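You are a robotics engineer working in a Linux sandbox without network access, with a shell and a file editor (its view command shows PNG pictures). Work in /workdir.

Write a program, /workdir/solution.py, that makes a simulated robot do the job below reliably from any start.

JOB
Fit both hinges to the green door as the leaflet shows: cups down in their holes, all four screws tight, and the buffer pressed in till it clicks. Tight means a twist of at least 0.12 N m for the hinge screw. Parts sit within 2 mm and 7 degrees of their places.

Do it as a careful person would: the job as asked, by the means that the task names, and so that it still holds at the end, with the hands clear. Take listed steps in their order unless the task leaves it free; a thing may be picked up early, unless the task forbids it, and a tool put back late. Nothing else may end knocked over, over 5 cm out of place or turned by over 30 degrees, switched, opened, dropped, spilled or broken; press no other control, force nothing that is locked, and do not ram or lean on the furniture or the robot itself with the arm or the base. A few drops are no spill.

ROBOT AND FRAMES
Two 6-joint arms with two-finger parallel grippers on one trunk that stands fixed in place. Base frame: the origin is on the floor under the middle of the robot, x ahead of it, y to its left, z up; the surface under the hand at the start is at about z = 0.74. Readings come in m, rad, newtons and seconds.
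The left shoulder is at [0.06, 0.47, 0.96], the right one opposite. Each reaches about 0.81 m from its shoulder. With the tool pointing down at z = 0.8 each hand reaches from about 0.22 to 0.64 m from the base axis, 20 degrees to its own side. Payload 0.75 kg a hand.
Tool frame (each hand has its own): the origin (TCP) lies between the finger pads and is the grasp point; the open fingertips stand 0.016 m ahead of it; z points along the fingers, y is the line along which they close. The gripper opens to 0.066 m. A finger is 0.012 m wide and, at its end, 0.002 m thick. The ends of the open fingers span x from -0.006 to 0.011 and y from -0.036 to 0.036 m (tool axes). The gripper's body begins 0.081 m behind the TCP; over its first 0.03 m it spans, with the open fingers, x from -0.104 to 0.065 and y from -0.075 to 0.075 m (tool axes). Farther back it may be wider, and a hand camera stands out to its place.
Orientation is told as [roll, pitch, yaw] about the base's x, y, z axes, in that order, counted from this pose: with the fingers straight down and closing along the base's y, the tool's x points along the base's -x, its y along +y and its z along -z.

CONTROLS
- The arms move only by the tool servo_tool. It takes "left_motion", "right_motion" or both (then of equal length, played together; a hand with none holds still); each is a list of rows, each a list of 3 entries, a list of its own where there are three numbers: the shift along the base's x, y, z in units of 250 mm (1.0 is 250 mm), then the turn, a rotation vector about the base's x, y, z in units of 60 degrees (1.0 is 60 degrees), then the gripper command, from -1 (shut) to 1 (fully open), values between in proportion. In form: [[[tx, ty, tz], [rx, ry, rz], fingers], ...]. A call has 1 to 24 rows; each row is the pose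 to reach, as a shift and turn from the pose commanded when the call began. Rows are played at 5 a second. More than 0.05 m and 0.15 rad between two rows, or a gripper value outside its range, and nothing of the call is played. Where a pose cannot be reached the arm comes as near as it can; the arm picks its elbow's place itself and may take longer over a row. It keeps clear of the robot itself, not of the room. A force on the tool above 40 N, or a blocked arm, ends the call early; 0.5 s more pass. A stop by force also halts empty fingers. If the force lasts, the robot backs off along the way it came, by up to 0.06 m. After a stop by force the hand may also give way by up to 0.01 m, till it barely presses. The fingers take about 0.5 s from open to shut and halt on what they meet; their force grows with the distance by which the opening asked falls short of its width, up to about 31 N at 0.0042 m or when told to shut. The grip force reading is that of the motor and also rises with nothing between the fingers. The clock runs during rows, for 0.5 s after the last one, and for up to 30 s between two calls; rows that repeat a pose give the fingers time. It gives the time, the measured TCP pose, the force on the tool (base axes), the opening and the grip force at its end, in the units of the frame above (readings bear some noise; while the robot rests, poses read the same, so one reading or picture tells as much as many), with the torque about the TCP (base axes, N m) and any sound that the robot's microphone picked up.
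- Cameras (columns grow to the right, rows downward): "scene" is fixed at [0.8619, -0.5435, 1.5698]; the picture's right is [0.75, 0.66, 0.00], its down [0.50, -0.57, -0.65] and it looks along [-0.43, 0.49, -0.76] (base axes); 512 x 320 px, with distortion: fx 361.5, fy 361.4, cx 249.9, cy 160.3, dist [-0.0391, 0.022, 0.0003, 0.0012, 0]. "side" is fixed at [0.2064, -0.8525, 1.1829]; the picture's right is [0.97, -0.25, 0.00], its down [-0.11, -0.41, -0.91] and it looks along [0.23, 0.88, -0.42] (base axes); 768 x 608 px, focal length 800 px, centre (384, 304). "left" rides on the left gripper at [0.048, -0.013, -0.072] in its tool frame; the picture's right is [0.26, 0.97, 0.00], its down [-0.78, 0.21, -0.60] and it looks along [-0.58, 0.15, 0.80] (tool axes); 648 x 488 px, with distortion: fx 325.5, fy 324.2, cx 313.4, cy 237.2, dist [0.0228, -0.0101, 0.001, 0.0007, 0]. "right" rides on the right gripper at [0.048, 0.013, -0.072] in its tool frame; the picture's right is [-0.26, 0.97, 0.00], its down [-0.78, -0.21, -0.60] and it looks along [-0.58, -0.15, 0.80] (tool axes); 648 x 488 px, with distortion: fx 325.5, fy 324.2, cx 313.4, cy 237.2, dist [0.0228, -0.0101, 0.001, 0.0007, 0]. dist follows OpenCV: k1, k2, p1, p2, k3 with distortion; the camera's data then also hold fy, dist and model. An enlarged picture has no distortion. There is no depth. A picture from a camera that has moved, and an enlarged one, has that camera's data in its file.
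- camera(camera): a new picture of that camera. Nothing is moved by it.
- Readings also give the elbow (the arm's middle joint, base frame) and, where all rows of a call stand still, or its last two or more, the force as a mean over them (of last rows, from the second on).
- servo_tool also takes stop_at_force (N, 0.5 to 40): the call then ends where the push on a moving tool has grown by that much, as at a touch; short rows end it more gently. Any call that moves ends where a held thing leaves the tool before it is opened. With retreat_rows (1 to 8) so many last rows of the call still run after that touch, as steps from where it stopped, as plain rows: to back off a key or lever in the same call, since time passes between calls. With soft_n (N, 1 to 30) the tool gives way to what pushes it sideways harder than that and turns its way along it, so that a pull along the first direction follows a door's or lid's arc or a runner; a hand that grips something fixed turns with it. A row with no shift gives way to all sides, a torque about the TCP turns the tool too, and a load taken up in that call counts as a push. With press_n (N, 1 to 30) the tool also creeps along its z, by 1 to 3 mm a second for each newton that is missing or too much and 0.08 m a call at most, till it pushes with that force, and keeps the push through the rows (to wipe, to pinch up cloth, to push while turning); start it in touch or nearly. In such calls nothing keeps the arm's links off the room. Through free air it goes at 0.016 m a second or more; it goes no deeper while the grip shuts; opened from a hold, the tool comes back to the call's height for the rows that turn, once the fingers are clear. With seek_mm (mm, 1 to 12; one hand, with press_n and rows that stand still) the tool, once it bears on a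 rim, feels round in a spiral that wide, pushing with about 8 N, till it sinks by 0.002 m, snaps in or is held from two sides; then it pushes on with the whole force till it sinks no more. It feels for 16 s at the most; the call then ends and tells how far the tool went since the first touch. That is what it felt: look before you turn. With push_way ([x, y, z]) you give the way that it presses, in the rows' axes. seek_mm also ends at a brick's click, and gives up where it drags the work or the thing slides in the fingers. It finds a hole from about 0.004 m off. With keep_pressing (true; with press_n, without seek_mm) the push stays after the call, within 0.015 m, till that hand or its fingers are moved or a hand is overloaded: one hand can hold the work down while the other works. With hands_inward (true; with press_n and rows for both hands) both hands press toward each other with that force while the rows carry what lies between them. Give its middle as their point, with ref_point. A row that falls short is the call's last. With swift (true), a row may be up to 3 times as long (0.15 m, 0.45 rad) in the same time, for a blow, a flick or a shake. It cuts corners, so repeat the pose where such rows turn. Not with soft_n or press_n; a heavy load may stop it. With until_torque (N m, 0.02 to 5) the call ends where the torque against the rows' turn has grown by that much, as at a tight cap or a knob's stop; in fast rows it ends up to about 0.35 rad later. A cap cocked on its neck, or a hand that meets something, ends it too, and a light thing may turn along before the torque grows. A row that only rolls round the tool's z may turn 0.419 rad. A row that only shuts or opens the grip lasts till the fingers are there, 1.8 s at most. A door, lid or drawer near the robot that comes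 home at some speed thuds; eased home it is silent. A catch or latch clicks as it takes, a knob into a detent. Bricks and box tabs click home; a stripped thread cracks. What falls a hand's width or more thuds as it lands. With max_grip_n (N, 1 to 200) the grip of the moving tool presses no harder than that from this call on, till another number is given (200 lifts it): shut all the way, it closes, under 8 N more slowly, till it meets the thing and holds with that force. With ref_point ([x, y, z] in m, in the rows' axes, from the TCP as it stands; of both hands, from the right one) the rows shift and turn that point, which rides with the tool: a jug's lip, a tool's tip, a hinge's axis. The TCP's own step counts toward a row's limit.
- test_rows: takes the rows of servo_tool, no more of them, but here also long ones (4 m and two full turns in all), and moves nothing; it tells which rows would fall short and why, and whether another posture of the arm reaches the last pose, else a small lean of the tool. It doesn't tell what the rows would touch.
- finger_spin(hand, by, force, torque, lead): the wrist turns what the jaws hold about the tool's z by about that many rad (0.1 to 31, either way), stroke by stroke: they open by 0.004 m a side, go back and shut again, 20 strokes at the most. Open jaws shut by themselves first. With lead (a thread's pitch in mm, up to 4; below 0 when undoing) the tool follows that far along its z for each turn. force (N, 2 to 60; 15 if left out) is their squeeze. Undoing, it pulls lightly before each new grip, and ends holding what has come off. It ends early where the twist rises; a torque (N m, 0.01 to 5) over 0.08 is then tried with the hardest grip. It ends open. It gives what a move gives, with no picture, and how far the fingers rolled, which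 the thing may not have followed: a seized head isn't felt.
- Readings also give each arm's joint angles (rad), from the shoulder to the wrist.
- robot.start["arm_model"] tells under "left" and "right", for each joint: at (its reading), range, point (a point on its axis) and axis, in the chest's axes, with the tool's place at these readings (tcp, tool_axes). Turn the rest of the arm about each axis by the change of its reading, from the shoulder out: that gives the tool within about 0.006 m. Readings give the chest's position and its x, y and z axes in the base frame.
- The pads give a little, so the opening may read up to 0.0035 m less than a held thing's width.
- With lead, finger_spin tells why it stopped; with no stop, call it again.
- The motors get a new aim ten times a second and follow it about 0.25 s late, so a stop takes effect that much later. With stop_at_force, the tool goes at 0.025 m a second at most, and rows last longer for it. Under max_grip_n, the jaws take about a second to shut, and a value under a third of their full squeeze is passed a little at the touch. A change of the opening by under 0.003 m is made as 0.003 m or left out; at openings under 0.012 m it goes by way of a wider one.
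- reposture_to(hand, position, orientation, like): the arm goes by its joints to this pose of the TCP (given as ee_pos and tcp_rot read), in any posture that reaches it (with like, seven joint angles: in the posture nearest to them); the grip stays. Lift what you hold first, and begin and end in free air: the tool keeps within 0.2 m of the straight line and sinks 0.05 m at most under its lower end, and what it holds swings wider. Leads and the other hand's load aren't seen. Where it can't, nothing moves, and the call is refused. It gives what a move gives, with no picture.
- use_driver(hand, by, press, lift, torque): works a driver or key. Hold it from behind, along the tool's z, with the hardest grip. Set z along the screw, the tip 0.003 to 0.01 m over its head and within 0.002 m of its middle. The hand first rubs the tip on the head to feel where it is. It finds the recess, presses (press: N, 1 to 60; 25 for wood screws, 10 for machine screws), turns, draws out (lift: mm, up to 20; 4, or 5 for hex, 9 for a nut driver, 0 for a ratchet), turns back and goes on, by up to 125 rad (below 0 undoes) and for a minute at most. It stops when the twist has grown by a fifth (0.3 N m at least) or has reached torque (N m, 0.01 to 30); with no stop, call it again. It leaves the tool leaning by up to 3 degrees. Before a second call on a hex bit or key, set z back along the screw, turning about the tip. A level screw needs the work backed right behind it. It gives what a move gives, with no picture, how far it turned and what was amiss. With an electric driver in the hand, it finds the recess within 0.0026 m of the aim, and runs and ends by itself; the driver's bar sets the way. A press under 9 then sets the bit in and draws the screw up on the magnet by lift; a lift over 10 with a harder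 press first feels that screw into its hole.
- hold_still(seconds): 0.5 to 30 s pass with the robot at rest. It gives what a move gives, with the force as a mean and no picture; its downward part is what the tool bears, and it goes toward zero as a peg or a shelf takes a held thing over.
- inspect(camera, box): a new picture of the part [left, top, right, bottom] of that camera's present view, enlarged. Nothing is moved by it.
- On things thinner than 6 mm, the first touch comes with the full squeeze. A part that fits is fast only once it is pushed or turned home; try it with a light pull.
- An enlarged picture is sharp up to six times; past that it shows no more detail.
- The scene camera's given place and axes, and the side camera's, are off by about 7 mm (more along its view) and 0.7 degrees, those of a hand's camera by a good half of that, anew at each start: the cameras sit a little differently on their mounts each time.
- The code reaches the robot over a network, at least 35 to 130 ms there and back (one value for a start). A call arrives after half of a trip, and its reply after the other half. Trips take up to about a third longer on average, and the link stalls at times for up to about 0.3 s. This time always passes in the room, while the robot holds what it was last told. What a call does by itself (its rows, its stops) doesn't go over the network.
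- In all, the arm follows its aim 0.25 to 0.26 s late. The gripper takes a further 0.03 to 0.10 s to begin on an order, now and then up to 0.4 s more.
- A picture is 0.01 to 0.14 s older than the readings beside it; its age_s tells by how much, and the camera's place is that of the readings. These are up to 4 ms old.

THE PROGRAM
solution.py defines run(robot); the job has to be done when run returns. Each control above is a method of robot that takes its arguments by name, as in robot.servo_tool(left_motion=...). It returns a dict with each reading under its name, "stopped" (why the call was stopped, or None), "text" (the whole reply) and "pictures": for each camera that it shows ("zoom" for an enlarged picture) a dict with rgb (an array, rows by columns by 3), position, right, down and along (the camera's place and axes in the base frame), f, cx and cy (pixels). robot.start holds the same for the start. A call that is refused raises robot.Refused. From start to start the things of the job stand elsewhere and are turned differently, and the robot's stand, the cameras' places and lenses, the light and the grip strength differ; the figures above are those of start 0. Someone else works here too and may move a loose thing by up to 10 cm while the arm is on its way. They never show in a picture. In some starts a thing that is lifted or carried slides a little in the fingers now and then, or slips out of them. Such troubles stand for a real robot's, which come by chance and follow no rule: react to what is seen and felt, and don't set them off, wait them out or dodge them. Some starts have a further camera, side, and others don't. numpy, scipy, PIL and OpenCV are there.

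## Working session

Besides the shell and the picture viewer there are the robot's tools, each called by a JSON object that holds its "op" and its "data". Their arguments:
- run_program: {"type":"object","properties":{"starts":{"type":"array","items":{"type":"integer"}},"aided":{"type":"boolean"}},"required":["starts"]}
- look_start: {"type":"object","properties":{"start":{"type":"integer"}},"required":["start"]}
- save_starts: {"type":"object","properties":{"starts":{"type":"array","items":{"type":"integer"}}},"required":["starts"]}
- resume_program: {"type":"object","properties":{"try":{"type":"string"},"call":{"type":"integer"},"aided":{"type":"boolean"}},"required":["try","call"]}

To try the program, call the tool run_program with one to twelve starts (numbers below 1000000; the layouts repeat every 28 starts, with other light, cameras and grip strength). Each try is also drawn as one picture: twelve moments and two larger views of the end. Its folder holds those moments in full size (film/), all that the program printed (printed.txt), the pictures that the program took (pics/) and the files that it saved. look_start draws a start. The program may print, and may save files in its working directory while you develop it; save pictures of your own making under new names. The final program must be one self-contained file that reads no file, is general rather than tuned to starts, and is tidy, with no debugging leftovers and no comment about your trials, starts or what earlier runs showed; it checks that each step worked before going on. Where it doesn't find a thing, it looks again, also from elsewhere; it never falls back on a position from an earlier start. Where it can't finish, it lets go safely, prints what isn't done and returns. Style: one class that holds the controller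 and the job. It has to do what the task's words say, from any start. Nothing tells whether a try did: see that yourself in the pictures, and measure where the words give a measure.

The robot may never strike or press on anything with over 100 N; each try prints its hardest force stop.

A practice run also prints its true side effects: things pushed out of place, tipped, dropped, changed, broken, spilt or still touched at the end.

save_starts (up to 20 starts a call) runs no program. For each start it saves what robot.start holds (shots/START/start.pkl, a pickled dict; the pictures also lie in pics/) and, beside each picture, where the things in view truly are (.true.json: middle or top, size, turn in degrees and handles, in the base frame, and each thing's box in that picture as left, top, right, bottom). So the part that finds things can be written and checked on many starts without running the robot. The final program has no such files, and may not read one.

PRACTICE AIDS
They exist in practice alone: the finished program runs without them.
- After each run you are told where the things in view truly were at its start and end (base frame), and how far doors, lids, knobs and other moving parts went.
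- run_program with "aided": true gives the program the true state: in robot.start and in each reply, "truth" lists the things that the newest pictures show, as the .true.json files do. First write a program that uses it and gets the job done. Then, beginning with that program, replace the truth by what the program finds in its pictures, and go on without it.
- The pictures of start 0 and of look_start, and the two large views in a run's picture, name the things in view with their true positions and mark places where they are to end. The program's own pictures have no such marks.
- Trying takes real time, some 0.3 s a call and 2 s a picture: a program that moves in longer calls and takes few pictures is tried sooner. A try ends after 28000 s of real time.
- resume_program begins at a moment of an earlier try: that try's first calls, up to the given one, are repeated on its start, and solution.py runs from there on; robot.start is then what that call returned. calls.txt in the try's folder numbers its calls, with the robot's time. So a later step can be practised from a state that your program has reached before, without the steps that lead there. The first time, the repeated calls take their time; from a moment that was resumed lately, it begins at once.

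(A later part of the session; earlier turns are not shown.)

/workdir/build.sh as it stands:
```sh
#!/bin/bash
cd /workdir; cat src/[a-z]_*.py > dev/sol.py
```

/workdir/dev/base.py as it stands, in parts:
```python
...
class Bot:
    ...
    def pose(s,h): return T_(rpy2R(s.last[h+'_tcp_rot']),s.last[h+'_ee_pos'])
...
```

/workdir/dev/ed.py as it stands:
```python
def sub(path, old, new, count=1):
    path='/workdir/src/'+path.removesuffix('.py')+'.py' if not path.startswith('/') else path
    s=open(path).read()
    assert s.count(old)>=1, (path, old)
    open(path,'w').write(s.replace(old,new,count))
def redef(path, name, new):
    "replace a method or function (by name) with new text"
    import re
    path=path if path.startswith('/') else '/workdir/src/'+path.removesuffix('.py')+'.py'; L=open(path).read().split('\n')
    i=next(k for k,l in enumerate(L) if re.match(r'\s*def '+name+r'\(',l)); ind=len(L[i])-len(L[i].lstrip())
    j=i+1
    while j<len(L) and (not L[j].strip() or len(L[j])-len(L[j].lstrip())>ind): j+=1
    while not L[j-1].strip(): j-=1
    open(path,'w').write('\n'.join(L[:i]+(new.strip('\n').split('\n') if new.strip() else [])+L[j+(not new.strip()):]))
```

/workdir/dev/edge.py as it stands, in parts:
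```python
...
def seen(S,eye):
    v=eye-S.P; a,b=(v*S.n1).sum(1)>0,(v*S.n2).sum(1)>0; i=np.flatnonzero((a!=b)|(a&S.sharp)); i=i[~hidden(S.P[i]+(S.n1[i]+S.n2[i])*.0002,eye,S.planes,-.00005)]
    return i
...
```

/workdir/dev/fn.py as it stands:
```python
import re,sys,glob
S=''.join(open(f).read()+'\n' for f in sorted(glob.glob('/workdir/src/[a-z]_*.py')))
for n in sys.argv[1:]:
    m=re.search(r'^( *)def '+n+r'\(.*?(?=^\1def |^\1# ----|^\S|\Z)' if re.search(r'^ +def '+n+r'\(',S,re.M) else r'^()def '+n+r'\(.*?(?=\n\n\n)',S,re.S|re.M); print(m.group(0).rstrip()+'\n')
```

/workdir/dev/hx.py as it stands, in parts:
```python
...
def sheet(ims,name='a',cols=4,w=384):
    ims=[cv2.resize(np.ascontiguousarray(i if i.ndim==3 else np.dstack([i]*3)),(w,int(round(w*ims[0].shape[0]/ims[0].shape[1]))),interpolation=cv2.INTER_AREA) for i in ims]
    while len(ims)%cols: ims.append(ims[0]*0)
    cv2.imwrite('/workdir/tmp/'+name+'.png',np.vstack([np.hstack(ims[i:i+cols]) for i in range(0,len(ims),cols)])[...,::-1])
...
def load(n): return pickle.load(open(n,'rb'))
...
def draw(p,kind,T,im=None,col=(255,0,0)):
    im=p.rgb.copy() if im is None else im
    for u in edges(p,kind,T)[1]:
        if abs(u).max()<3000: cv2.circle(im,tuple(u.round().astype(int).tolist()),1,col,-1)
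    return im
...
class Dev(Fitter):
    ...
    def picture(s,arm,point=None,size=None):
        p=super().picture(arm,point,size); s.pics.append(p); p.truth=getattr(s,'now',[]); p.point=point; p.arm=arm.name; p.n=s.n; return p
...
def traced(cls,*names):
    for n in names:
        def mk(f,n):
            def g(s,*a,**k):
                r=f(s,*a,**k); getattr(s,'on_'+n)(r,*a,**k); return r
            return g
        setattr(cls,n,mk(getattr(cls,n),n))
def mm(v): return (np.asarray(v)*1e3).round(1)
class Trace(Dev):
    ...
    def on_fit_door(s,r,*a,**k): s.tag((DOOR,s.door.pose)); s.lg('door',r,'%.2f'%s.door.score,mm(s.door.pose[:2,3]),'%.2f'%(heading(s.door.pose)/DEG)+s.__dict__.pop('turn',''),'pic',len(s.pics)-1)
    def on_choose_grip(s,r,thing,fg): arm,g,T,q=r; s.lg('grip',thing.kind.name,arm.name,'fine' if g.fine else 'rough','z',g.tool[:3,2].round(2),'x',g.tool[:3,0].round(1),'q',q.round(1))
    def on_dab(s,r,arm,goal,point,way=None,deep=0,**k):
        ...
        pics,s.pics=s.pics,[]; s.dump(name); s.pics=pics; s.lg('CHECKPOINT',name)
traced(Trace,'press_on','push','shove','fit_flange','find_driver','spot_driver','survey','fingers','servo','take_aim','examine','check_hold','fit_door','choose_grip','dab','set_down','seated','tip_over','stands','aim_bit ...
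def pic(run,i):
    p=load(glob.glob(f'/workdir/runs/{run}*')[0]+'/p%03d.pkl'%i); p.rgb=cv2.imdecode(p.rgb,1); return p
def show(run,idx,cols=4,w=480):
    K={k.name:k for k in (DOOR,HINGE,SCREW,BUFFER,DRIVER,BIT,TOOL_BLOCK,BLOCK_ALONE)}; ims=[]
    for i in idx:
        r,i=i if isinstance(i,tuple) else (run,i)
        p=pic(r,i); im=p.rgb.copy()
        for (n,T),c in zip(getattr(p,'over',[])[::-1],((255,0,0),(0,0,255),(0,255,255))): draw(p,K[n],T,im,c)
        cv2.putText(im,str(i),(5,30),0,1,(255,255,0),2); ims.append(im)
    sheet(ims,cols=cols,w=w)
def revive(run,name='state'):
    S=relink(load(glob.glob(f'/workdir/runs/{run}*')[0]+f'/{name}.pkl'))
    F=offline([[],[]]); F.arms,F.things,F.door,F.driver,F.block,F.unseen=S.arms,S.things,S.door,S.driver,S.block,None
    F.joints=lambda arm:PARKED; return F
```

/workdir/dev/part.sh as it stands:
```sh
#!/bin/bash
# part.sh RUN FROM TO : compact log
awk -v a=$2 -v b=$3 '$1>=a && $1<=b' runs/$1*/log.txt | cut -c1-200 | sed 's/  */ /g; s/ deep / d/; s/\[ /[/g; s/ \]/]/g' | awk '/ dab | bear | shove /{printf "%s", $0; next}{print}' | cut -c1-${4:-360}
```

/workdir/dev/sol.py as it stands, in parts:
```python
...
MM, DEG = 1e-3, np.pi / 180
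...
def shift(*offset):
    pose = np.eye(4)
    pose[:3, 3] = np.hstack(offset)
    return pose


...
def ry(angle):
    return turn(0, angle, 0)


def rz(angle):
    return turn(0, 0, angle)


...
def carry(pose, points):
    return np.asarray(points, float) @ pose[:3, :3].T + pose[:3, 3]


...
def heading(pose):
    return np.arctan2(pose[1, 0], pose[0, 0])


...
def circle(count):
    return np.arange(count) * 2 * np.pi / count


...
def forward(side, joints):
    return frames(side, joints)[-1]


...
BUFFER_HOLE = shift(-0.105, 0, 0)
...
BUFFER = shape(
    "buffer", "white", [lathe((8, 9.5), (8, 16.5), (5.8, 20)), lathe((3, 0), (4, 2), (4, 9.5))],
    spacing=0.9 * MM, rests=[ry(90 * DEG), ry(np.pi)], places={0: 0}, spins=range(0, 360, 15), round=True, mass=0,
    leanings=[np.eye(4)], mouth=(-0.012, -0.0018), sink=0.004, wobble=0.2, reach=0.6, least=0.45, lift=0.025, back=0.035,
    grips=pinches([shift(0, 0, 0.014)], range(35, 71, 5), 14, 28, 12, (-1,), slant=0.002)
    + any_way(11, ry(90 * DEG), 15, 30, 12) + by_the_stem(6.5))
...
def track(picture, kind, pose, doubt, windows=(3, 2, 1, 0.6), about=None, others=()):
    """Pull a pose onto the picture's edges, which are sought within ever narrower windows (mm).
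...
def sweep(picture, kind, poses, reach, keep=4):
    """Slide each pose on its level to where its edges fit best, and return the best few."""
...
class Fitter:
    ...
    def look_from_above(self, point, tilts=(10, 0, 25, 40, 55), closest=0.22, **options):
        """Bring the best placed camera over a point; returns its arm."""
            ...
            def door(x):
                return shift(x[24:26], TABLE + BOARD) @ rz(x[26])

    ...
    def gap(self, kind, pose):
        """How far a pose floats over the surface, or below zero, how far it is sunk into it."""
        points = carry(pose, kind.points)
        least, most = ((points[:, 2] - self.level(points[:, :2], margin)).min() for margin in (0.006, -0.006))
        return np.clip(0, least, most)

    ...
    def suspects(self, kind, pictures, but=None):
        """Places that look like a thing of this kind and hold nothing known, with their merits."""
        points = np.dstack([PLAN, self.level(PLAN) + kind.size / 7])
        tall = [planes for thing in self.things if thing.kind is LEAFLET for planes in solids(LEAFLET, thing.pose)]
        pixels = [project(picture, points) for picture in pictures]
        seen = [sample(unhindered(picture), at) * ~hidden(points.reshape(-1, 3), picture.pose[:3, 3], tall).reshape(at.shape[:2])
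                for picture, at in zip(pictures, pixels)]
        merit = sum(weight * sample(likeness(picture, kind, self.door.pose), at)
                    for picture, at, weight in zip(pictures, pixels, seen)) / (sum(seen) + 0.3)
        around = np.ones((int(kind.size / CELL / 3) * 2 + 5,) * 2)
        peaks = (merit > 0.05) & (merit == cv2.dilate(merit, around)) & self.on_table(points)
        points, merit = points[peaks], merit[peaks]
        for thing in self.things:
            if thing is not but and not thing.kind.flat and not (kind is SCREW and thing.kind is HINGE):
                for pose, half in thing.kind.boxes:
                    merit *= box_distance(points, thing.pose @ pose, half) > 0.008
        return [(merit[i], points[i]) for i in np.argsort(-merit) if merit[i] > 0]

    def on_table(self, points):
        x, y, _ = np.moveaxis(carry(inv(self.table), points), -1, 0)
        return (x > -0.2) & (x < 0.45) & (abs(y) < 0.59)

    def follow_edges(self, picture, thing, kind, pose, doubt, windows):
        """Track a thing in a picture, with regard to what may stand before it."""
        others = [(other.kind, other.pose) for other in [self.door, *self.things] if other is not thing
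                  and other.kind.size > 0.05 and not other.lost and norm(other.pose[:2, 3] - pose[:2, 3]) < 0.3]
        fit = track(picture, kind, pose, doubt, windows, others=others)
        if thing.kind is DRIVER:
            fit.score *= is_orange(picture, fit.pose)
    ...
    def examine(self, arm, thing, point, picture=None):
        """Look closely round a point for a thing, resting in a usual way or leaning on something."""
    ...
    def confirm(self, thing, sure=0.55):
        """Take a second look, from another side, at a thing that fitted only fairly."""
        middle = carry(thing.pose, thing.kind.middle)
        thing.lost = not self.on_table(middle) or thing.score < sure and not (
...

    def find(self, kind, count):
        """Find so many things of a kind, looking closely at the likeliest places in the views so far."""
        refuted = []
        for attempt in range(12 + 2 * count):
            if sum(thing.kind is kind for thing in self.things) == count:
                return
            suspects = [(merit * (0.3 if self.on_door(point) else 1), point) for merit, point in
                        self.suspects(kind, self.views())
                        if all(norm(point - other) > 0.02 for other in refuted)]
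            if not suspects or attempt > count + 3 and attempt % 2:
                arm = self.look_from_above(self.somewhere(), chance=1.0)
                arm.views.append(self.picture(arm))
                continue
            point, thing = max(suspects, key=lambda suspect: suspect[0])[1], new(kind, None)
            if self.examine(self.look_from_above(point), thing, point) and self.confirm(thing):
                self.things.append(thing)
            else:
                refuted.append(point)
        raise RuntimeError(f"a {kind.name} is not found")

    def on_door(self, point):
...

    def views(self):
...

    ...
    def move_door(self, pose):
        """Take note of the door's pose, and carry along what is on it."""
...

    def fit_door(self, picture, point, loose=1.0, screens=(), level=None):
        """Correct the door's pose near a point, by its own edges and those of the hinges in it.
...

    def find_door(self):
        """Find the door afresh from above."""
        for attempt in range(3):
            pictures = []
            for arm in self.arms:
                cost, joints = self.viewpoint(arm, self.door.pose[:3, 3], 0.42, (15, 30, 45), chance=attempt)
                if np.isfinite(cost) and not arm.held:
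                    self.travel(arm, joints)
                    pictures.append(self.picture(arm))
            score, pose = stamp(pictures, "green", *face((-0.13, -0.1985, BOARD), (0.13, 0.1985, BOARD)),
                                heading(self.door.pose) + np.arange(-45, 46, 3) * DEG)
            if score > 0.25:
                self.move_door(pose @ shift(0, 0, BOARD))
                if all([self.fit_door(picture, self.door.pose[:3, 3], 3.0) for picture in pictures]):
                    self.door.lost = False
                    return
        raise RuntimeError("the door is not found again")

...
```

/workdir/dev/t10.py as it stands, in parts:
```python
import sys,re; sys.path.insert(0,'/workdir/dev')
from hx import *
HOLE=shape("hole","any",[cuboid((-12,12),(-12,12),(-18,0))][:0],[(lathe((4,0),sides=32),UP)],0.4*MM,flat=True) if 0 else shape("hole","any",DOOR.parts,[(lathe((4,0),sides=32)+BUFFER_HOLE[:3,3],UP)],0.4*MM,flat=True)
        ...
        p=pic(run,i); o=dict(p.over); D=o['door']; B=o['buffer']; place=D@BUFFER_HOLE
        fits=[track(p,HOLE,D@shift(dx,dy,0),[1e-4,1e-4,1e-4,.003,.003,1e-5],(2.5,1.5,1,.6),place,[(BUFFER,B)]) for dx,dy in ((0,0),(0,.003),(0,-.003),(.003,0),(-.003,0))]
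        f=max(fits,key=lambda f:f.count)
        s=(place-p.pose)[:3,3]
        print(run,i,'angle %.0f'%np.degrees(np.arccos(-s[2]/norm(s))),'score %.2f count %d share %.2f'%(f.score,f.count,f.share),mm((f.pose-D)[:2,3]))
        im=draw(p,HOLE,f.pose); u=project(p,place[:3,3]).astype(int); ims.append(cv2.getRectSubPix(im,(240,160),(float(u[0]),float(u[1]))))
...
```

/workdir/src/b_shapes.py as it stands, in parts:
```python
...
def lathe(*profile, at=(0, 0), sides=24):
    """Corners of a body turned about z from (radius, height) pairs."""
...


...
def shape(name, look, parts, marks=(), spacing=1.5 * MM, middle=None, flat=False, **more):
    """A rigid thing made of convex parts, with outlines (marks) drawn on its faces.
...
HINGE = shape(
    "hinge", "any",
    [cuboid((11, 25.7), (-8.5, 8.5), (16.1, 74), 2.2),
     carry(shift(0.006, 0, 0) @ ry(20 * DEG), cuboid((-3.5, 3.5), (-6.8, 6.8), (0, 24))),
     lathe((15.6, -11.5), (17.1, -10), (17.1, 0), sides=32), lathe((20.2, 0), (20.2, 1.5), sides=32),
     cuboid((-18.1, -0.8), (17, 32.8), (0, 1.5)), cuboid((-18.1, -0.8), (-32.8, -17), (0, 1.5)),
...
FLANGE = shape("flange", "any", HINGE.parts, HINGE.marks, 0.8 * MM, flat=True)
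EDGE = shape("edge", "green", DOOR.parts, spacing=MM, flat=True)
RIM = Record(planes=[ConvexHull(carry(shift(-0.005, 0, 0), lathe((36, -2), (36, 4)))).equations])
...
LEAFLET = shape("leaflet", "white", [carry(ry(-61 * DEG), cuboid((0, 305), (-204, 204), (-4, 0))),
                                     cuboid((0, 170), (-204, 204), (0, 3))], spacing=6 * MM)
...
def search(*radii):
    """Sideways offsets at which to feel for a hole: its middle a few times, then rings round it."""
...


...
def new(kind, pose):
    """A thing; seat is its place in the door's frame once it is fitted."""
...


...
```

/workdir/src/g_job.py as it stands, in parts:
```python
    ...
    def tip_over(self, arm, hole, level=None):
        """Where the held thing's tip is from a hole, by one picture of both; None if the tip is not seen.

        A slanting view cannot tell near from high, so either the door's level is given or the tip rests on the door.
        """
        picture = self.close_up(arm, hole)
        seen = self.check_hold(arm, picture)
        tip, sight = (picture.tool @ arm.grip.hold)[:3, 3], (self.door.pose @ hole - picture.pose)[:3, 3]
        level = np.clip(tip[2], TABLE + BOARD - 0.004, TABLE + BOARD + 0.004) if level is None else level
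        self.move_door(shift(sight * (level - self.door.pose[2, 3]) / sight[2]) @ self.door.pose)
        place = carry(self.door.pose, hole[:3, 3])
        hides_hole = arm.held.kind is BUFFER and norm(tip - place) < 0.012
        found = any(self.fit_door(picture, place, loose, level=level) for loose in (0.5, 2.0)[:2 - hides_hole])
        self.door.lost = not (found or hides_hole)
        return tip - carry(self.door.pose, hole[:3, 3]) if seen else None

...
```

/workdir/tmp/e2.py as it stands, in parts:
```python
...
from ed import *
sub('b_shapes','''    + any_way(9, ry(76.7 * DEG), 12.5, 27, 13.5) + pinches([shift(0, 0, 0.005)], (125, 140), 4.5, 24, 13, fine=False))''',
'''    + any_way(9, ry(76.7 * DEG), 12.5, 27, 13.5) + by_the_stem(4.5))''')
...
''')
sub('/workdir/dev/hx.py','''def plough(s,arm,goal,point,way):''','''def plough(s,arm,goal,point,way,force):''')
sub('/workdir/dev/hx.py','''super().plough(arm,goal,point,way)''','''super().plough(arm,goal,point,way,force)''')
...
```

View /workdir/tmp/a.png

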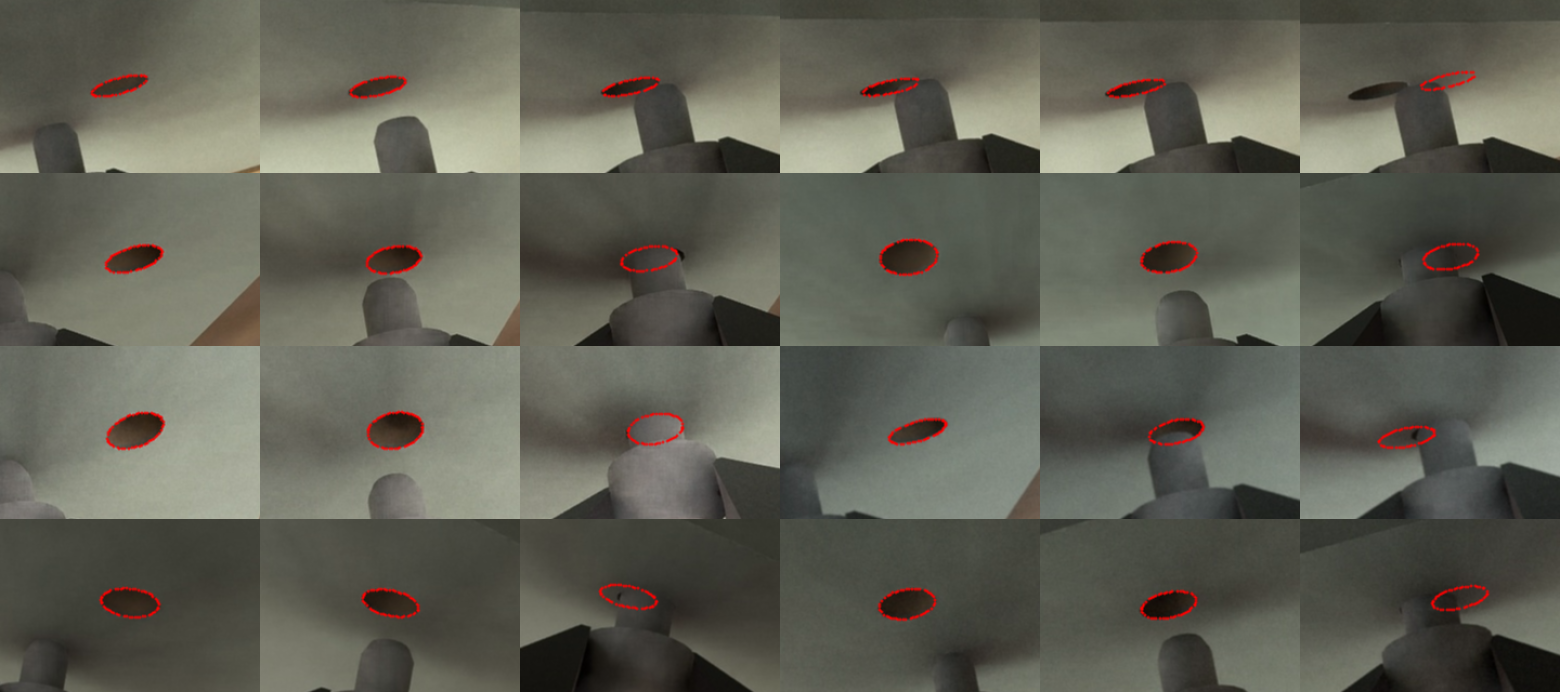

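```bash
cd /workdir && cat > tmp/e1.py <<'EOF'
import sys; sys.path.insert(0,'/workdir/dev')
from ed import *
sub('b_shapes','EDGE = shape(','HOLE = shape("hole", "any", [lathe((4, -0.05), (4, 0), sides=32)], spacing=0.4 * MM)\nEDGE = shape(')
sub('e_look','''    def find_door(self):''','''    def fit_hole(self, picture, others):
        """Correct the door's pose by a close view of the buffer's hole; returns whether enough of it was seen."""
        hole = self.door.pose @ BUFFER_HOLE
        fit = max((track(picture, HOLE, shift(aside) @ hole, [1e-4, 1e-4, 1e-4, 0.003, 0.003, 1e-5], (2.5, 1.5, 1, 0.6), others=others)
                   for aside in search(0.003, 0.006)), key=lambda fit: fit.count)
        self.door.score = fit.score if fit.count >= 30 else 0
        if self.door.score > 0.8:
            self.move_door(shift((fit.pose - hole)[:3, 3]) @ self.door.pose)
        return self.door.score > 0.8

    def find_door(self):''')
sub('g_job','''        hides_hole = arm.held.kind is BUFFER and norm(tip - place) < 0.012
        found = any(self.fit_door(picture, place, loose, level=level) for loose in (0.5, 2.0)[:2 - hides_hole])
        self.door.lost = not (found or hides_hole)
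''','''        if arm.held.kind is BUFFER:                       # close by, it hides its hole
            found = self.fit_hole(picture, [(BUFFER, picture.tool @ arm.grip.hold)]) or norm(tip - place) < 0.012
        else:
            found = any(self.fit_door(picture, place, loose, level=level) for loose in (0.5, 2.0))
        self.door.lost = not found
''')
sub('/workdir/dev/hx.py',"    def on_choose_grip(","    def on_fit_hole(s,r,*a): s.on_fit_door(r)\n    def on_choose_grip(")
sub('/workdir/dev/hx.py',"traced(Trace,'press_on',","traced(Trace,'fit_hole','press_on',")
EOF
python tmp/e1.py; ./build.sh; python dev/fn.py search; sed -i 's/^HOLE=.*$//; s/^keep=.*$//; s/^print(\[k for.*$//; s/^for k,v in list(vars.*$//; s/^    if isinstance(v,np.ndarray).*$//; s/D@shift(dx,dy,0),/shift(dx)@place,/; s/for dx,dy in ((0,0).*\]$/for dx in search(.003,.006)]/; s/(f.pose-D)/(f.pose-place)/' dev/t10.py; python dev/t10.py 061_start165 061_start135 060_start72 060_start102 | cut -c1-100; dev/part.sh 061_start150 76 80 400;  dev/part.sh 061_start150 140 153 250; dev/part.sh 060_start122 72 73 400; dev/part.sh 060_start122 130 136 250
```

```text
def search(*radii):
    """Sideways offsets at which to feel for a hole: its middle a few times, then rings round it."""
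    return [0 * UP] * 4 + [carry(rz(angle), [far, 0, 0]) for i, far in enumerate(radii) for angle in circle(6 + 4 * i)]

061_start165 170 angle 75 score 1.00 count 51 share 1.00 [-0.3 -2.5]
061_start165 171 angle 74 score 1.00 count 52 share 1.00 [-0.1 -2.2]
061_start165 172 angle 77 score 1.00 count 39 share 0.83 [-0.3 -3.6]
061_start165 173 angle 78 score 0.95 count 37 share 0.76 [-0.5 -3.5]
061_start165 174 angle 78 score 1.00 count 40 share 0.85 [-0.1 -6. ]
061_start165 175 angle 78 score 1.00 count 41 share 0.91 [ 0.1 -8.6]
061_start135 116 angle 66 score 1.00 count 52 share 1.00 [-0.6  0.1]
061_start135 117 angle 63 score 1.00 count 57 share 1.00 [-0.5  0.1]
061_start135 118 angle 67 score 0.65 count 20 share 0.60 [ 0.1 -0.2]
060_start72 197 angle 58 score 1.00 count 61 share 1.00 [-0.7 -0. ]
060_start72 198 angle 54 score 1.00 count 56 share 1.00 [-0.7  0. ]
060_start72 199 angle 60 score 0.89 count 31 share 0.62 [-0.8 -0.5]
060_start102 141 angle 71 score 1.00 count 54 share 1.00 [-1.   0.2]
060_start102 142 angle 67 score 1.00 count 40 share 0.71 [-0.8  0.3]
060_start102 143 angle 72 score 0.45 count 22 share 1.00 [ 6.6 -0.8]
 78 survey ['no truth', 'screw block d=[4.5 1.5 -0.] axis 0.0 yaw 0.1 (tilt 0)', 'hinge d=[7.4 -0.5 0.1] axis 0.0 yaw -0.0 (tilt 0)', 'hinge d=[182.1 -145. -19.5] axis 88.5 yaw 50.7 (tilt 0)',
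 78 STEP fit hinge 1 fit_hinge t=276 real=280
 78 FAIL no grip brings the hinge to its place | 
 79 STEP fit hinge 1 fit_hinge t=282 real=288
 79 grip hinge left rough z [0.91 0. -0.42] x [-0.4 0. -0.9] q [-0.3 0.9 1.3 1.3 1.2 -2.1]
143 door True 0.98 [462. 100.3] -0.23 pic 36
143 seated True 0.69 [0.6 0.1 -1.] [0.4 -1.2 -0.4] [([0.565, -0.015, 0.789], -91.0, 0), ([0.451, 0.332, 0.786], 4.0, 11), ([0.456, 0.1, 0.749], -90.0, 0)]
143 STEP fit hinge 2 fit_hinge t=411 real=408
148 examine hinge [816. 255. 757.] True 0.64
148 FAIL no grip brings the hinge to its place | 
149 STEP fit hinge 2 fit_hinge t=436 real=431
151 examine hinge [834. 252. 757.] True 0.62
151 FAIL no grip brings the hinge to its place | 
152 STEP draw the door nearer to get at a part draw_door_off t=446 real=443
153 shut w 0.0
 73 survey ['no truth', 'screw block d=[4.2 0.1 -0.] axis 0.0 yaw -0.2 (tilt 0)', 'hinge d=[7.6 -2. -0.1] axis 0.1 yaw -0.2 (tilt 0)', 'hinge d=[6.4 -1.1 -0.5] axis 21.6 yaw 0.3 (tilt 11)', 'doo
 73 STEP fit hinge 1 fit_hinge t=220 real=187
 73 grip hinge left fine z [-0.26 0. -0.97] x [1. 0. -0.3] q [0.3 0.3 1.9 0.1 0.9 -1.3]
130 door True 1.00 [460.7 99.9] -0.22 pic 34
130 seated True 0.68 [0.6 -0. -0.9] [0.6 -1.2 -0.6] [([0.634, 0.4, 0.783], -157.0, 0), ([0.565, -0.015, 0.789], -91.0, 0), ([0.455, 0.1, 0.749], -90.0, 0)]
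130 STEP fit hinge 2 fit_hinge t=325 real=290
130 grip hinge left fine z [0.57 0. -0.82] x [-0.8 0. -0.6] q [-0.1 0.8 1.2 0.7 1.1 -1.5]
136 refine hinge True 0.78 moved 2 axis 0 spin -0 pic 35
```

```bash
cd /workdir && dev/part.sh 061_start150 50 78 200; grep -a " survey \[" runs/061_start150/log.txt | cut -c1-600; python - <<'EOF'
import sys; sys.path.insert(0,'/workdir/dev')
from hx import *
show('061_start150',[17,18,19,20,21,22,37,38],4,400)
EOF
```

```text
 50 SHORT ["left hand out of reach, approached as far as the arm can: row 10 (row 10: the arm can't take that pose from this posture; short by 0.017 m and 0.087 rad)"] [0.49 -0.02 2.32 -0.28 -0.03 -
 51 take_aim False
 54 spot [547.5 -192.5]
 56 driver 0.58 block 0.82 driver d=[3.1 -3.4 -3.4] axis 0.5 yaw 0.4 (tilt 0) block turn -0.9 pic 16
 60 examine hinge [475. 340. 757.] False 0.28
 63 examine hinge [395. -135. 757.] False 0.26
 78 survey ['no truth', 'screw block d=[4.5 1.5 -0.] axis 0.0 yaw 0.1 (tilt 0)', 'hinge d=[7.4 -0.5 0.1] axis 0.0 yaw -0.0 (tilt 0)', 'hinge d=[182.1 -145. -19.5] axis 88.5 yaw 50.7 (tilt 0)',
 78 STEP fit hinge 1 fit_hinge t=276 real=280
 78 FAIL no grip brings the hinge to its place | 
 78 survey ['no truth', 'screw block d=[ 4.5  1.5 -0. ] axis 0.0 yaw 0.1 (tilt 0)', 'hinge d=[ 7.4 -0.5  0.1] axis 0.0 yaw -0.0 (tilt 0)', 'hinge d=[ 182.1 -145.   -19.5] axis 88.5 yaw 50.7 (tilt 0)', 'door d=[ 6.5 -0.3  0. ] axis 0.0 yaw -0.3 (tilt 0)']
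```

View /workdir/tmp/a.png

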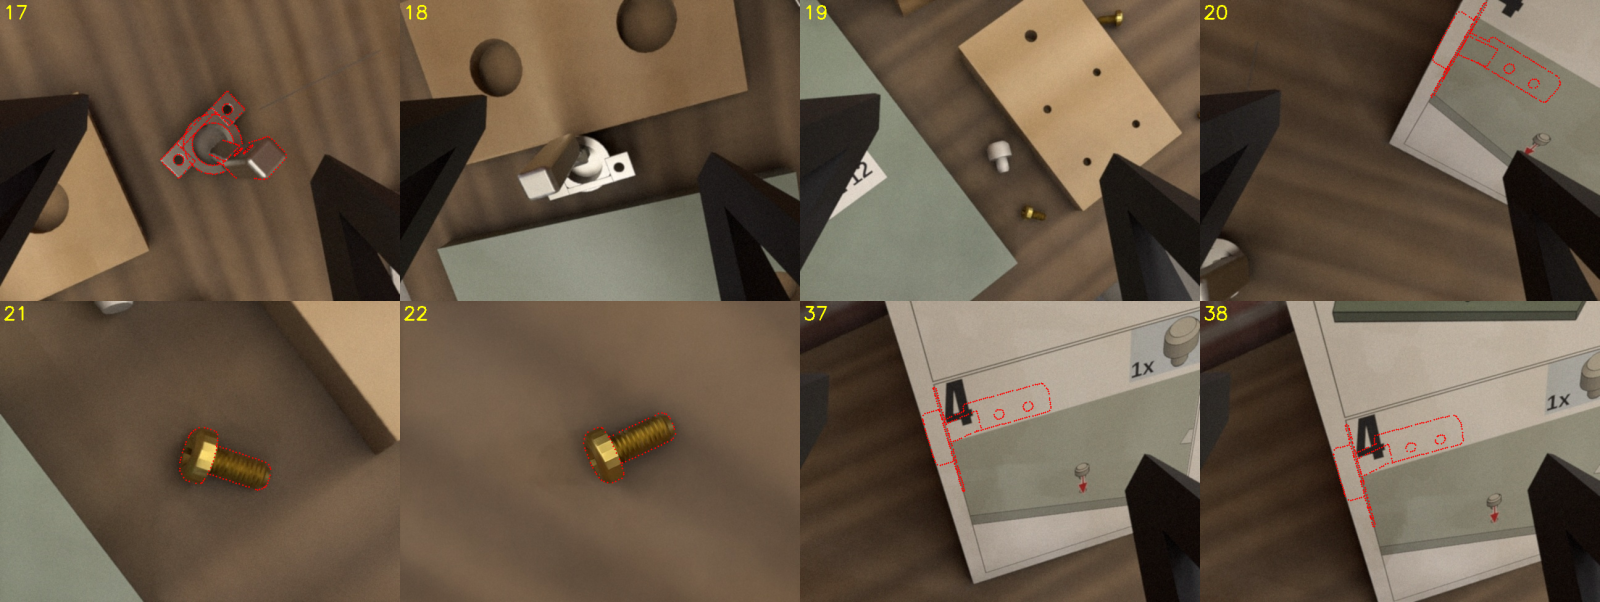

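```bash
cd /workdir && grep -n "^HINGE = " -A16 src/b_shapes.py | cut -c1-200 | tail -9; grep -n "^LEAFLET" -A2 src/b_shapes.py | cut -c1-200; python dev/fn.py sweep | cut -c1-170; python - <<'EOF'
import sys; sys.path.insert(0,'/workdir/dev')
from hx import *
F=revive('061_start150'); F.table=load('runs/061_start150/state.pkl').table; F.door.pose=F.table
for t in F.things: print(t.kind.name,mm(carry(t.pose,t.kind.middle)).round(),round(heading(t.pose)/DEG))
p=pic('061_start150',18); print([(t['name'],t['centre'],t['yaw'],t['tilt']) for t in p.truth if 'hinge' in t['name'] and 'screw' not in t['name']])
F.things=[t for t in F.things if t.kind is not HINGE]
for pt in ([.475,.34,.757],[.458,.332,.757]):
    h=new(HINGE,None); print(F.examine(None,h,np.array(pt),p),h.score)
p=pic('061_start150',20); h=new(HINGE,None); print(F.examine(None,h,p.point,p),h.score,p.point)
if h.pose is not None:
    f=F.follow_edges(p,h,HINGE,h.pose,[.003]*3+[.001]*3,(1,.6)); print(f.score,f.share,f.count)
L=[t for t in F.things if t.kind is LEAFLET][0]
sheet([draw(p,LEAFLET,L.pose),pic('061_start150',18).rgb],cols=2,w=648)
EOF
```

```text
135-    + [(carry(shift(0.011, 0, z) @ ry(90 * DEG), lathe((3.4, 0), sides=16)), np.array([-1.0, 0, 0])) for z in (0.0378, 0.058)],
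136-    rests=attitudes((0, 0), (90, 0), (90, 47), (90, -47), (114, 180)), places={0: 1.5, 1: 0},
137-    leanings=attitudes(*((13, roll) for roll in range(0, 360, 60)), (60, 0), (75, 0), (70, 47), (70, -47), (109, 90), (109, -90)),
138-    spins=both_ways(0, 12), round=False, mass=0.08, lift=0.035, back=0.05, wobble=0.07, reach=1.3, least=0.38,
139-    grips=pinches([shift(0.0184, 0, 0.058)], range(-85, 86, 10), 17, 44, 7)
140-    + pinches([shift(0.0184, 0, 0.058)], [*range(-145, -34, 10), *range(35, 106, 10)], 17, 44, 12, cost=0.3)
141-    + pinches([shift(0.0184, 0, 0.062) @ rz(90 * DEG)], range(-85, 86, 10), 17, 44, 7, cost=0.4)
142-    + pinches([shift(0.0184, 0, 0.058) @ rz(roll * DEG) for roll in (43, -43)], range(35, 116, 10), 19, 44, 11, fine=False)
143-    + pinches([shift(0, 0, -0.005) @ rx(90 * DEG) @ ry(90 * DEG)], range(80, 281, 20), 13, 32, 23, cost=1.2, fine=False)
184:LEAFLET = shape("leaflet", "white", [carry(ry(-61 * DEG), cuboid((0, 305), (-204, 204), (-4, 0))),
185-                                     cuboid((0, 170), (-204, 204), (0, 3))], spacing=6 * MM)
186:LEAFLET.boxes[0] = ry(-61 * DEG) @ shift(0.152, 0, -0.03), np.array([0.155, 0.205, 0.032])
187-TRIES, STEPS = 12, 150                                    # failures allowed in each step of the job; steps in all
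188-DRAW = 0.09                                               # lift that frees the driver from its block and the hinges
def sweep(picture, kind, poses, reach, keep=4):
    """Slide each pose on its level to where its edges fit best, and return the best few."""
    dots = scale(picture, carry(poses[0], kind.middle))
    factor = min(1, 130 / kind.size / dots, 1 / (0.3 * MM * dots))
    small = Record(rgb=cv2.resize(picture.rgb, None, fx=factor, fy=factor, interpolation=cv2.INTER_AREA),
                   f=picture.f * factor, centre=(picture.centre + 0.5) * factor - 0.5, pose=picture.pose, cache={})
    rows, columns = small.rgb.shape[:2]
    shown, pad, maps = cv2.resize(unhindered(picture), (columns, rows)) > 0.99, int(reach * dots * factor) + 1, []
    for angle in circle(16):
        edge = contrast(kind.look, *slopes(small, kind.look), np.cos(angle), np.sin(angle)) * shown
        edge = cv2.dilate(np.minimum(edge / 0.06, 1).astype(np.float32), np.ones((3, 3)))
        maps.append(np.pad(edge - 0.7 * cv2.blur(edge, (15, 15)), pad))
    results = []
    for pose in poses:
        _, pixels, normals = edges(small, kind, pose)
        votes = np.zeros((2 * pad + 1, 2 * pad + 1), np.float32)
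        for i in np.linspace(0, len(pixels) - 1, min(150, len(pixels))).astype(int):
            x, y = np.round(pixels[i]).astype(int)
            if 0 <= x < columns and 0 <= y < rows:
                angle = round(np.arctan2(normals[i, 1], normals[i, 0]) * 8 / np.pi) % 16
                votes += maps[angle][y:y + 2 * pad + 1, x:x + 2 * pad + 1]
        _, best, _, at = cv2.minMaxLoc(votes)
        middle = carry(pose, kind.middle)
        moved = on_level(small, project(small, middle) + at - pad, middle[2])
        results.append((best / min(150, len(pixels) + 1), shift(moved - middle) @ pose))
    return [pose for _, pose in sorted(results, key=lambda result: -result[0])[:keep]]

leaflet [790.  84. 872.] -12
hinge block [472. 409. 749.] 0
screw block [ 400. -198.  749.] 0
tool block [ 539. -241.  836.] -7
driver [ 543. -200.  893.] -7
hinge [482. -63. 791.] 0
hinge [830. 253. 762.] -13
screw [ 282. -115.  761.] 45
screw [ 365. -316.  742.] -35
screw [ 327. -282.  741.] -104
screw [ 427. -264.  742.] -123
buffer [285. -65. 766.] -178
[('concealed hinge', [0.634, 0.4, 0.783], -157.0, 0), ('concealed hinge', [0.451, 0.332, 0.786], 4.0, 11), ('hinge block', [0.465, 0.41, 0.749], -90.0, 0)]
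True 0.4353774395432491
True 0.439040694436827
True 0.6723937689624393 [0.74 0.31 0.76]
0.7303266716010056 0.5229357798165137 124
```

View /workdir/tmp/a.png

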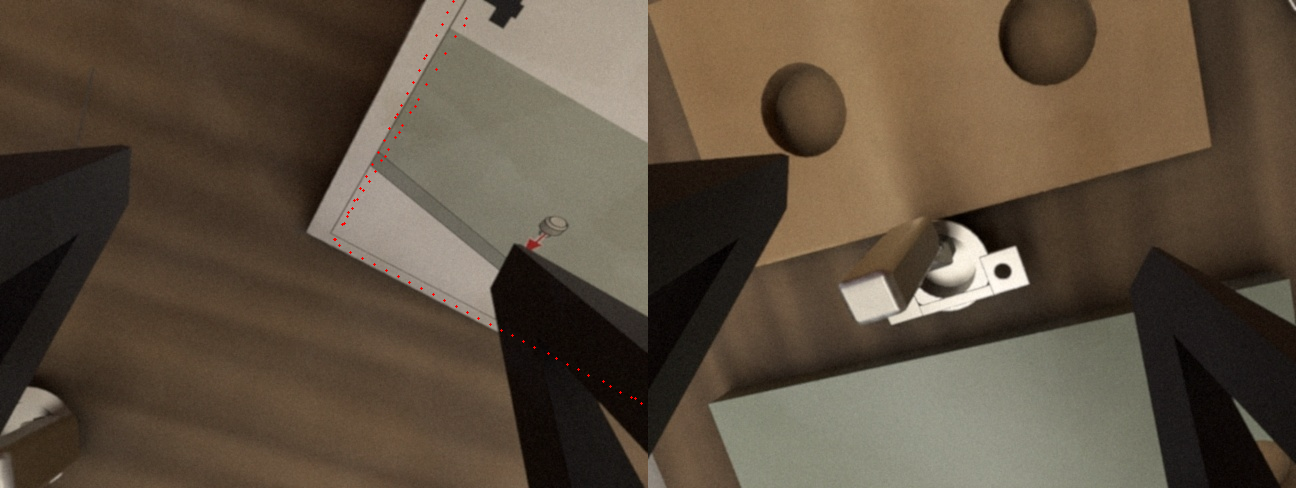

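```bash
cd /workdir && python - <<'EOF'
import sys; sys.path.insert(0,'/workdir/dev')
from hx import *
F=revive('061_start150'); F.table=load('runs/061_start150/state.pkl').table; F.door.pose=F.table
p=pic('061_start150',18)
F.things=[t for t in F.things if t.kind is not HINGE]
h=new(HINGE,None); t0=time.time(); print(F.examine(None,h,np.array([.475,.34,.757]),p),h.score,time.time()-t0); ims=[draw(p,HINGE,h.pose)]
print(mm(h.pose[:3,3]),h.pose[:3,2],heading(h.pose)/DEG,F.gap(HINGE,h.pose))
res=[]
for a in circle(12):
    T=rz(a)@ry(11*DEG)@rz(-a)@rz(94*DEG); T=shift(np.array([.458,.331,.786])-carry(T,HINGE.middle))@T
    for T in sweep(p,HINGE,[T],.015,1):
        f=F.follow_edges(p,h,HINGE,T,np.r_[.1,.1,.3,.01,.01,.006],np.array([3,2,1.3,.8,.6])*1.3); res.append((f.score,a,f))
for s,a,f in sorted(res,key=lambda r:-r[0])[:3]: print('%.2f %.0f share %.2f'%(s,a/DEG,f.share),mm(f.pose[:3,3]),f.pose[:3,2],heading(f.pose)/DEG,'gap',mm(F.gap(HINGE,f.pose))); ims.append(draw(p,HINGE,f.pose))
sheet([i[150:400,130:460] for i in ims],cols=4,w=400)
EOF
```

```text
True 0.4353774395432491 9.460404634475708
[459.8 334.9 754.9] [-0.05 -0.17  0.98] 94.37548626845395 0.0
0.53 240 share 1.00 [459.9 334.9 755. ] [-0.05 -0.17  0.98] 94.38267845355549 gap 0.0
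0.52 270 share 1.00 [459.8 334.9 754.9] [-0.05 -0.17  0.98] 94.36201573159232 gap 0.0
0.43 330 share 1.00 [459.  334.2 750.7] [ 0.12 -0.14  0.98] 91.51964485610571 gap -3.5
```

View /workdir/tmp/a.png

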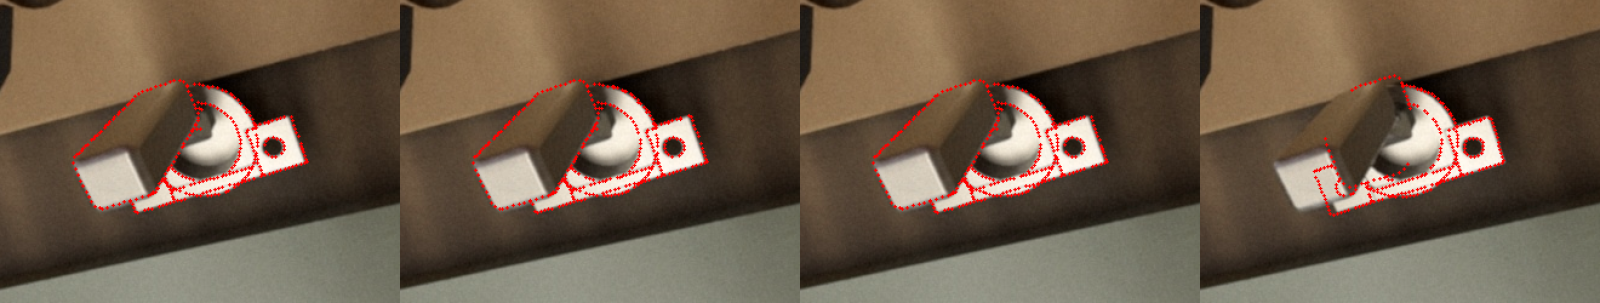

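```bash
cd /workdir && cat > tmp/e1.py <<'EOF'
import sys; sys.path.insert(0,'/workdir/dev')
from ed import *
sub('e_look','''            suspects = [(merit * (0.3 if self.on_door(point) else 1), point) for merit, point in
                        self.suspects(kind, self.views())
                        if all(norm(point - other) > 0.02 for other in refuted)]
''','''            suspects = [(merit * (0.3 if self.on_door(point) else 1) * 0.4 ** looks, point, looks)
                        for merit, point in self.suspects(kind, self.views())
                        for looks in [sum(norm(point - other) < 0.02 for other in refuted)] if looks < 2]
''')
sub('e_look','''            point, thing = max(suspects, key=lambda suspect: suspect[0])[1], new(kind, None)
            if self.examine(self.look_from_above(point), thing, point) and self.confirm(thing):
''','''            (_, point, looks), thing = max(suspects, key=lambda suspect: suspect[0]), new(kind, None)
            arm = self.look_from_above(point, (30, 40, 20), chance=1.0) if looks else self.look_from_above(point)
            if self.examine(arm, thing, point) and self.confirm(thing):
''')
redef('e_look','on_table','''    def on_table(self, points):
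        """Whether points are over the table, and not over the leaflet's foot."""
        x, y, _ = np.moveaxis(carry(inv(self.table), points), -1, 0)
        free = (x > -0.2) & (x < 0.45) & (abs(y) < 0.59)
        for thing in self.things:
            if thing.kind is LEAFLET:
                x, y, _ = np.moveaxis(carry(inv(thing.pose), points), -1, 0)
                free &= (x < 0.01) | (abs(y) > 0.2)
        return free
''')
EOF
python tmp/e1.py; dev/part.sh 061_start131 100 158 230;  grep -a "examine hinge\|grip hinge\|seated\|plough [lr]" runs/061_start131/log.txt | awk '$1>157 && $1<380' | cut -c1-150 | sed 's/  */ /g'
```

```text
103 door True 0.92 [539. -5.4] 0.59 pic 25
103 door True 0.99 [539.7 -5.1] 0.60 pic 25
103 STEP fit hinge 1 fit_hinge t=301 real=272
103 grip hinge left rough z [0.97 0. -0.26] x [-0.3 0. -1.] q [0. 0.8 1.6 -1. -0.8 0.6]
109 refine hinge True 0.65 moved 9 axis 0 spin 5 pic 26
111 dab [-0.9 1. -3.9] d0 112 dab [-0.3 -0.2 -0.1] d0 113 dab [0.3 -0.2 -0.1] d0.0 114 shut w 17.1
116 hold True 0.36 w 17.1 [0.1 0.5 2.5] [-0.8 0.8 -3.3] ROUGH pic 27
118 hold True 0.41 w 17.1 [0.1 -1.3 3.] [-1.1 1. -2.9] ROUGH pic 28
120 dab [-1.3 0.1 -3.1] d0 121 dab [1.4 0.2 -0.2] d0.003 125 refine hinge True 0.47 moved 4 axis 0 spin -5 pic 29
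125 set down
125 grip hinge right fine z [0.82 0. -0.57] x [0.6 0. 0.8] q [1.1 1. 0.9 -0.9 1.7 -1.1]
132 refine hinge True 0.69 moved 7 axis 1 spin 3 pic 30
134 dab [-0.3 0.1 -1.8] d0 135 dab [-0.3 0.1 -0.] d0 136 dab [0.3 1.7 -0.5] d0.0 137 dab [1.3 -0. -0.3] d0.0 138 shut w 17.1
140 hold True 0.66 w 17.1 [-0.1 -0.9 -0.4] [-0.7 0.3 -0.6] pic 31
141 FAIL the hinge left the fingers | ('stopped in row 19 (right hand): the held thing left the tool; the commanded pose is now the measured one', 0.0661, 0.0)
142 STEP fit hinge 1 fit_hinge t=392 real=352
144 take_aim False
146 examine hinge [649. -109. 763.] False 0.16
148 examine hinge [715. -55. 757.] True 0.62
150 examine hinge [728. -45. 762.] True 0.62
150 FAIL no grip brings the hinge to its place | 
151 STEP fit hinge 1 fit_hinge t=424 real=396
153 examine hinge [728. -45. 757.] True 0.59
153 FAIL no grip brings the hinge to its place | 
154 STEP fit hinge 1 fit_hinge t=440 real=419
156 examine hinge [728. -44. 757.] True 0.59
156 FAIL no grip brings the hinge to its place | 
157 STEP draw the door nearer to get at a part draw_door_off t=456 real=444
157 FAIL no grip brings the screw to its place | 
158 STEP draw the door nearer to get at a part draw_door_off t=459 real=445
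186 plough right [ 647.9 -118.8 750.2] [-32.4 34. 0. ] [ 0.59 0.25 -0.77]
211 examine hinge [727. -44. 757.] True 0.61
263 plough left [624.9 135.5 750. ] [-54.7 -61.1 0. ] [ 0.49 -0.2 -0.85]
291 examine hinge [729. -45. 757.] True 0.58
297 plough right [ 585. -146.8 750.4] [-42.9 44.8 0. ] [ 0.16 0.38 -0.91]
320 grip hinge left rough z [1. 0. 0.09] x [ 0.1 0. -1. ] q [ 0.3 0.2 2.2 0.1 0.8 -2.6]
341 grip hinge right fine z [ 0.82 0. -0.57] x [0.6 0. 0.8] q [ 1.1 0.8 1.3 -0.4 0.5 0.6]
374 seated True 0.69 [ 0.1 -0.5 -0.5] [ 0.4 -0.5 -0.1] [([0.561, -0.113, 0.789], -89.0, 0), ([0.735, -0.053, 0.762], -52.0, 90), ([0.449, 0.0, 0.749],
376 examine hinge [729. -45. 757.] True 0.64
379 examine hinge [728. -45. 757.] True 0.62
```

```bash
cd /workdir && python dev/fn.py travel follow paced between | cut -c1-170; python - <<'EOF'
import sys; sys.path.insert(0,'/workdir/dev')
from hx import *
st=load('runs/061_start131/stop140.pkl') if os.path.exists('runs/061_start131/stop140.pkl') else load(glob.glob('runs/061_start131/stop*')[0])
print(st.n,len(st.path))
for q in [st.q0,*st.path[::3],st.path[-1],st.q1]:
    T=forward(st.side,q); print(mm(T[:3,3]).round(),T[:3,2])
p=pic('061_start131',31); print([(t['name'],t['centre'],t['yaw'],t['tilt']) for t in p.truth if 'hinge' in t['name'] and 'screw' not in t['name']])
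EOF
```

```text
    def travel(self, arm, goal, opening=OPEN):
        """Go to a posture by a free path, with the other arm out of the way; empty fingers end so far open."""
        for other in self.arms:
            if other is not arm and goal is not PARKED:
                self.park(other)
        if not arm.held and opening < arm.opening:
            self.fingers(arm, opening)
        balls, boxes, arm.trim, arm.sense = self.balls(arm), self.obstacles(), np.zeros(6), 0

        def room(joints):
            return clearance(arm.side, joints, balls, boxes)

        for _ in range(4):
            corners = route(self.joints(arm), goal, room, self.rng)
            if corners is None:
                raise RuntimeError(f"the {arm.name} arm finds no free way")
            self.follow(arm, paced(arm.side, corners, balls, room))
            arrived = abs(self.joints(arm) - goal).max() < 0.15
            if arm.jolted:
                self.take_aim(arm, goal if arrived else self.joints(arm))
            if arrived:
                return self.fingers(arm, arm.opening if arm.held else opening)
        raise RuntimeError(f"the {arm.name} arm does not reach its posture")

    def follow(self, arm, path):
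        arm.parked = False
        return self.play(arm, [self.motor_aim(arm, joints) for joints in [*path, path[-1]]])

def paced(side, corners, balls, room):
    """Postures, one a row, along a path: slow where there is little room, and resting at its corners."""
    rows = []
    for a, b in zip(corners, corners[1:]):
        path = np.vstack([a, between(a, b, 0.01)])
        sweeps = norm(np.diff(spread(forward(side, path), balls), axis=0), axis=2).max(1)
        allowed = np.clip(0.6 * minimum_filter1d(room(path[1:]), 15), 0.015, 0.07)
        times = np.cumsum(np.maximum(sweeps / allowed, abs(np.diff(path, axis=0)).max(1) / 0.09))
        rows += [*path[1 + np.searchsorted(times, np.arange(1, times[-1]))], b, b]
    return rows[:-1]

def between(a, b, step):
    """Postures on the way from a to b; while the wrist is nearly straight, only its pitch moves."""
    pitch = np.linspace(a[4], b[4], 100)
    progress = np.r_[0, np.cumsum(np.clip(abs(pitch[1:]) - 0.11, 1e-4, 0.15))]
    path = a + np.outer(progress / progress[-1], b - a)
    path[:, 4] = pitch
    length = np.r_[0, np.cumsum(abs(np.diff(path, axis=0)).max(1) + 1e-9)]
    marks = np.linspace(0, length[-1], int(length[-1] / step) + 2)[1:]
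    return np.array([np.interp(marks, length, angles) for angles in path.T]).T

140 18
[ 449. -120.  856.] [ 0.57 -0.61 -0.55]
[ 460. -108.  868.] [ 0.59 -0.56 -0.58]
[487. -79. 903.] [ 0.66 -0.42 -0.63]
[ 533.  -33. 1000.] [ 0.8  -0.13 -0.59]
[583. -54. 958.] [ 0.82 -0.1  -0.56]
[637. -92. 895.] [ 0.84 -0.04 -0.55]
[ 656. -113.  861.] [ 0.83  0.   -0.56]
[ 660. -118.  852.] [ 0.83  0.01 -0.56]
[ 657. -110.  875.] [ 0.84  0.01 -0.54]
[('concealed hinge', [0.375, 0.362, 0.763], 101.0, 90), ('concealed hinge', [0.449, -0.119, 0.83], -137.0, 1), ('hinge block', [0.509, 0.297, 0.749], -91.0, 0)]
```

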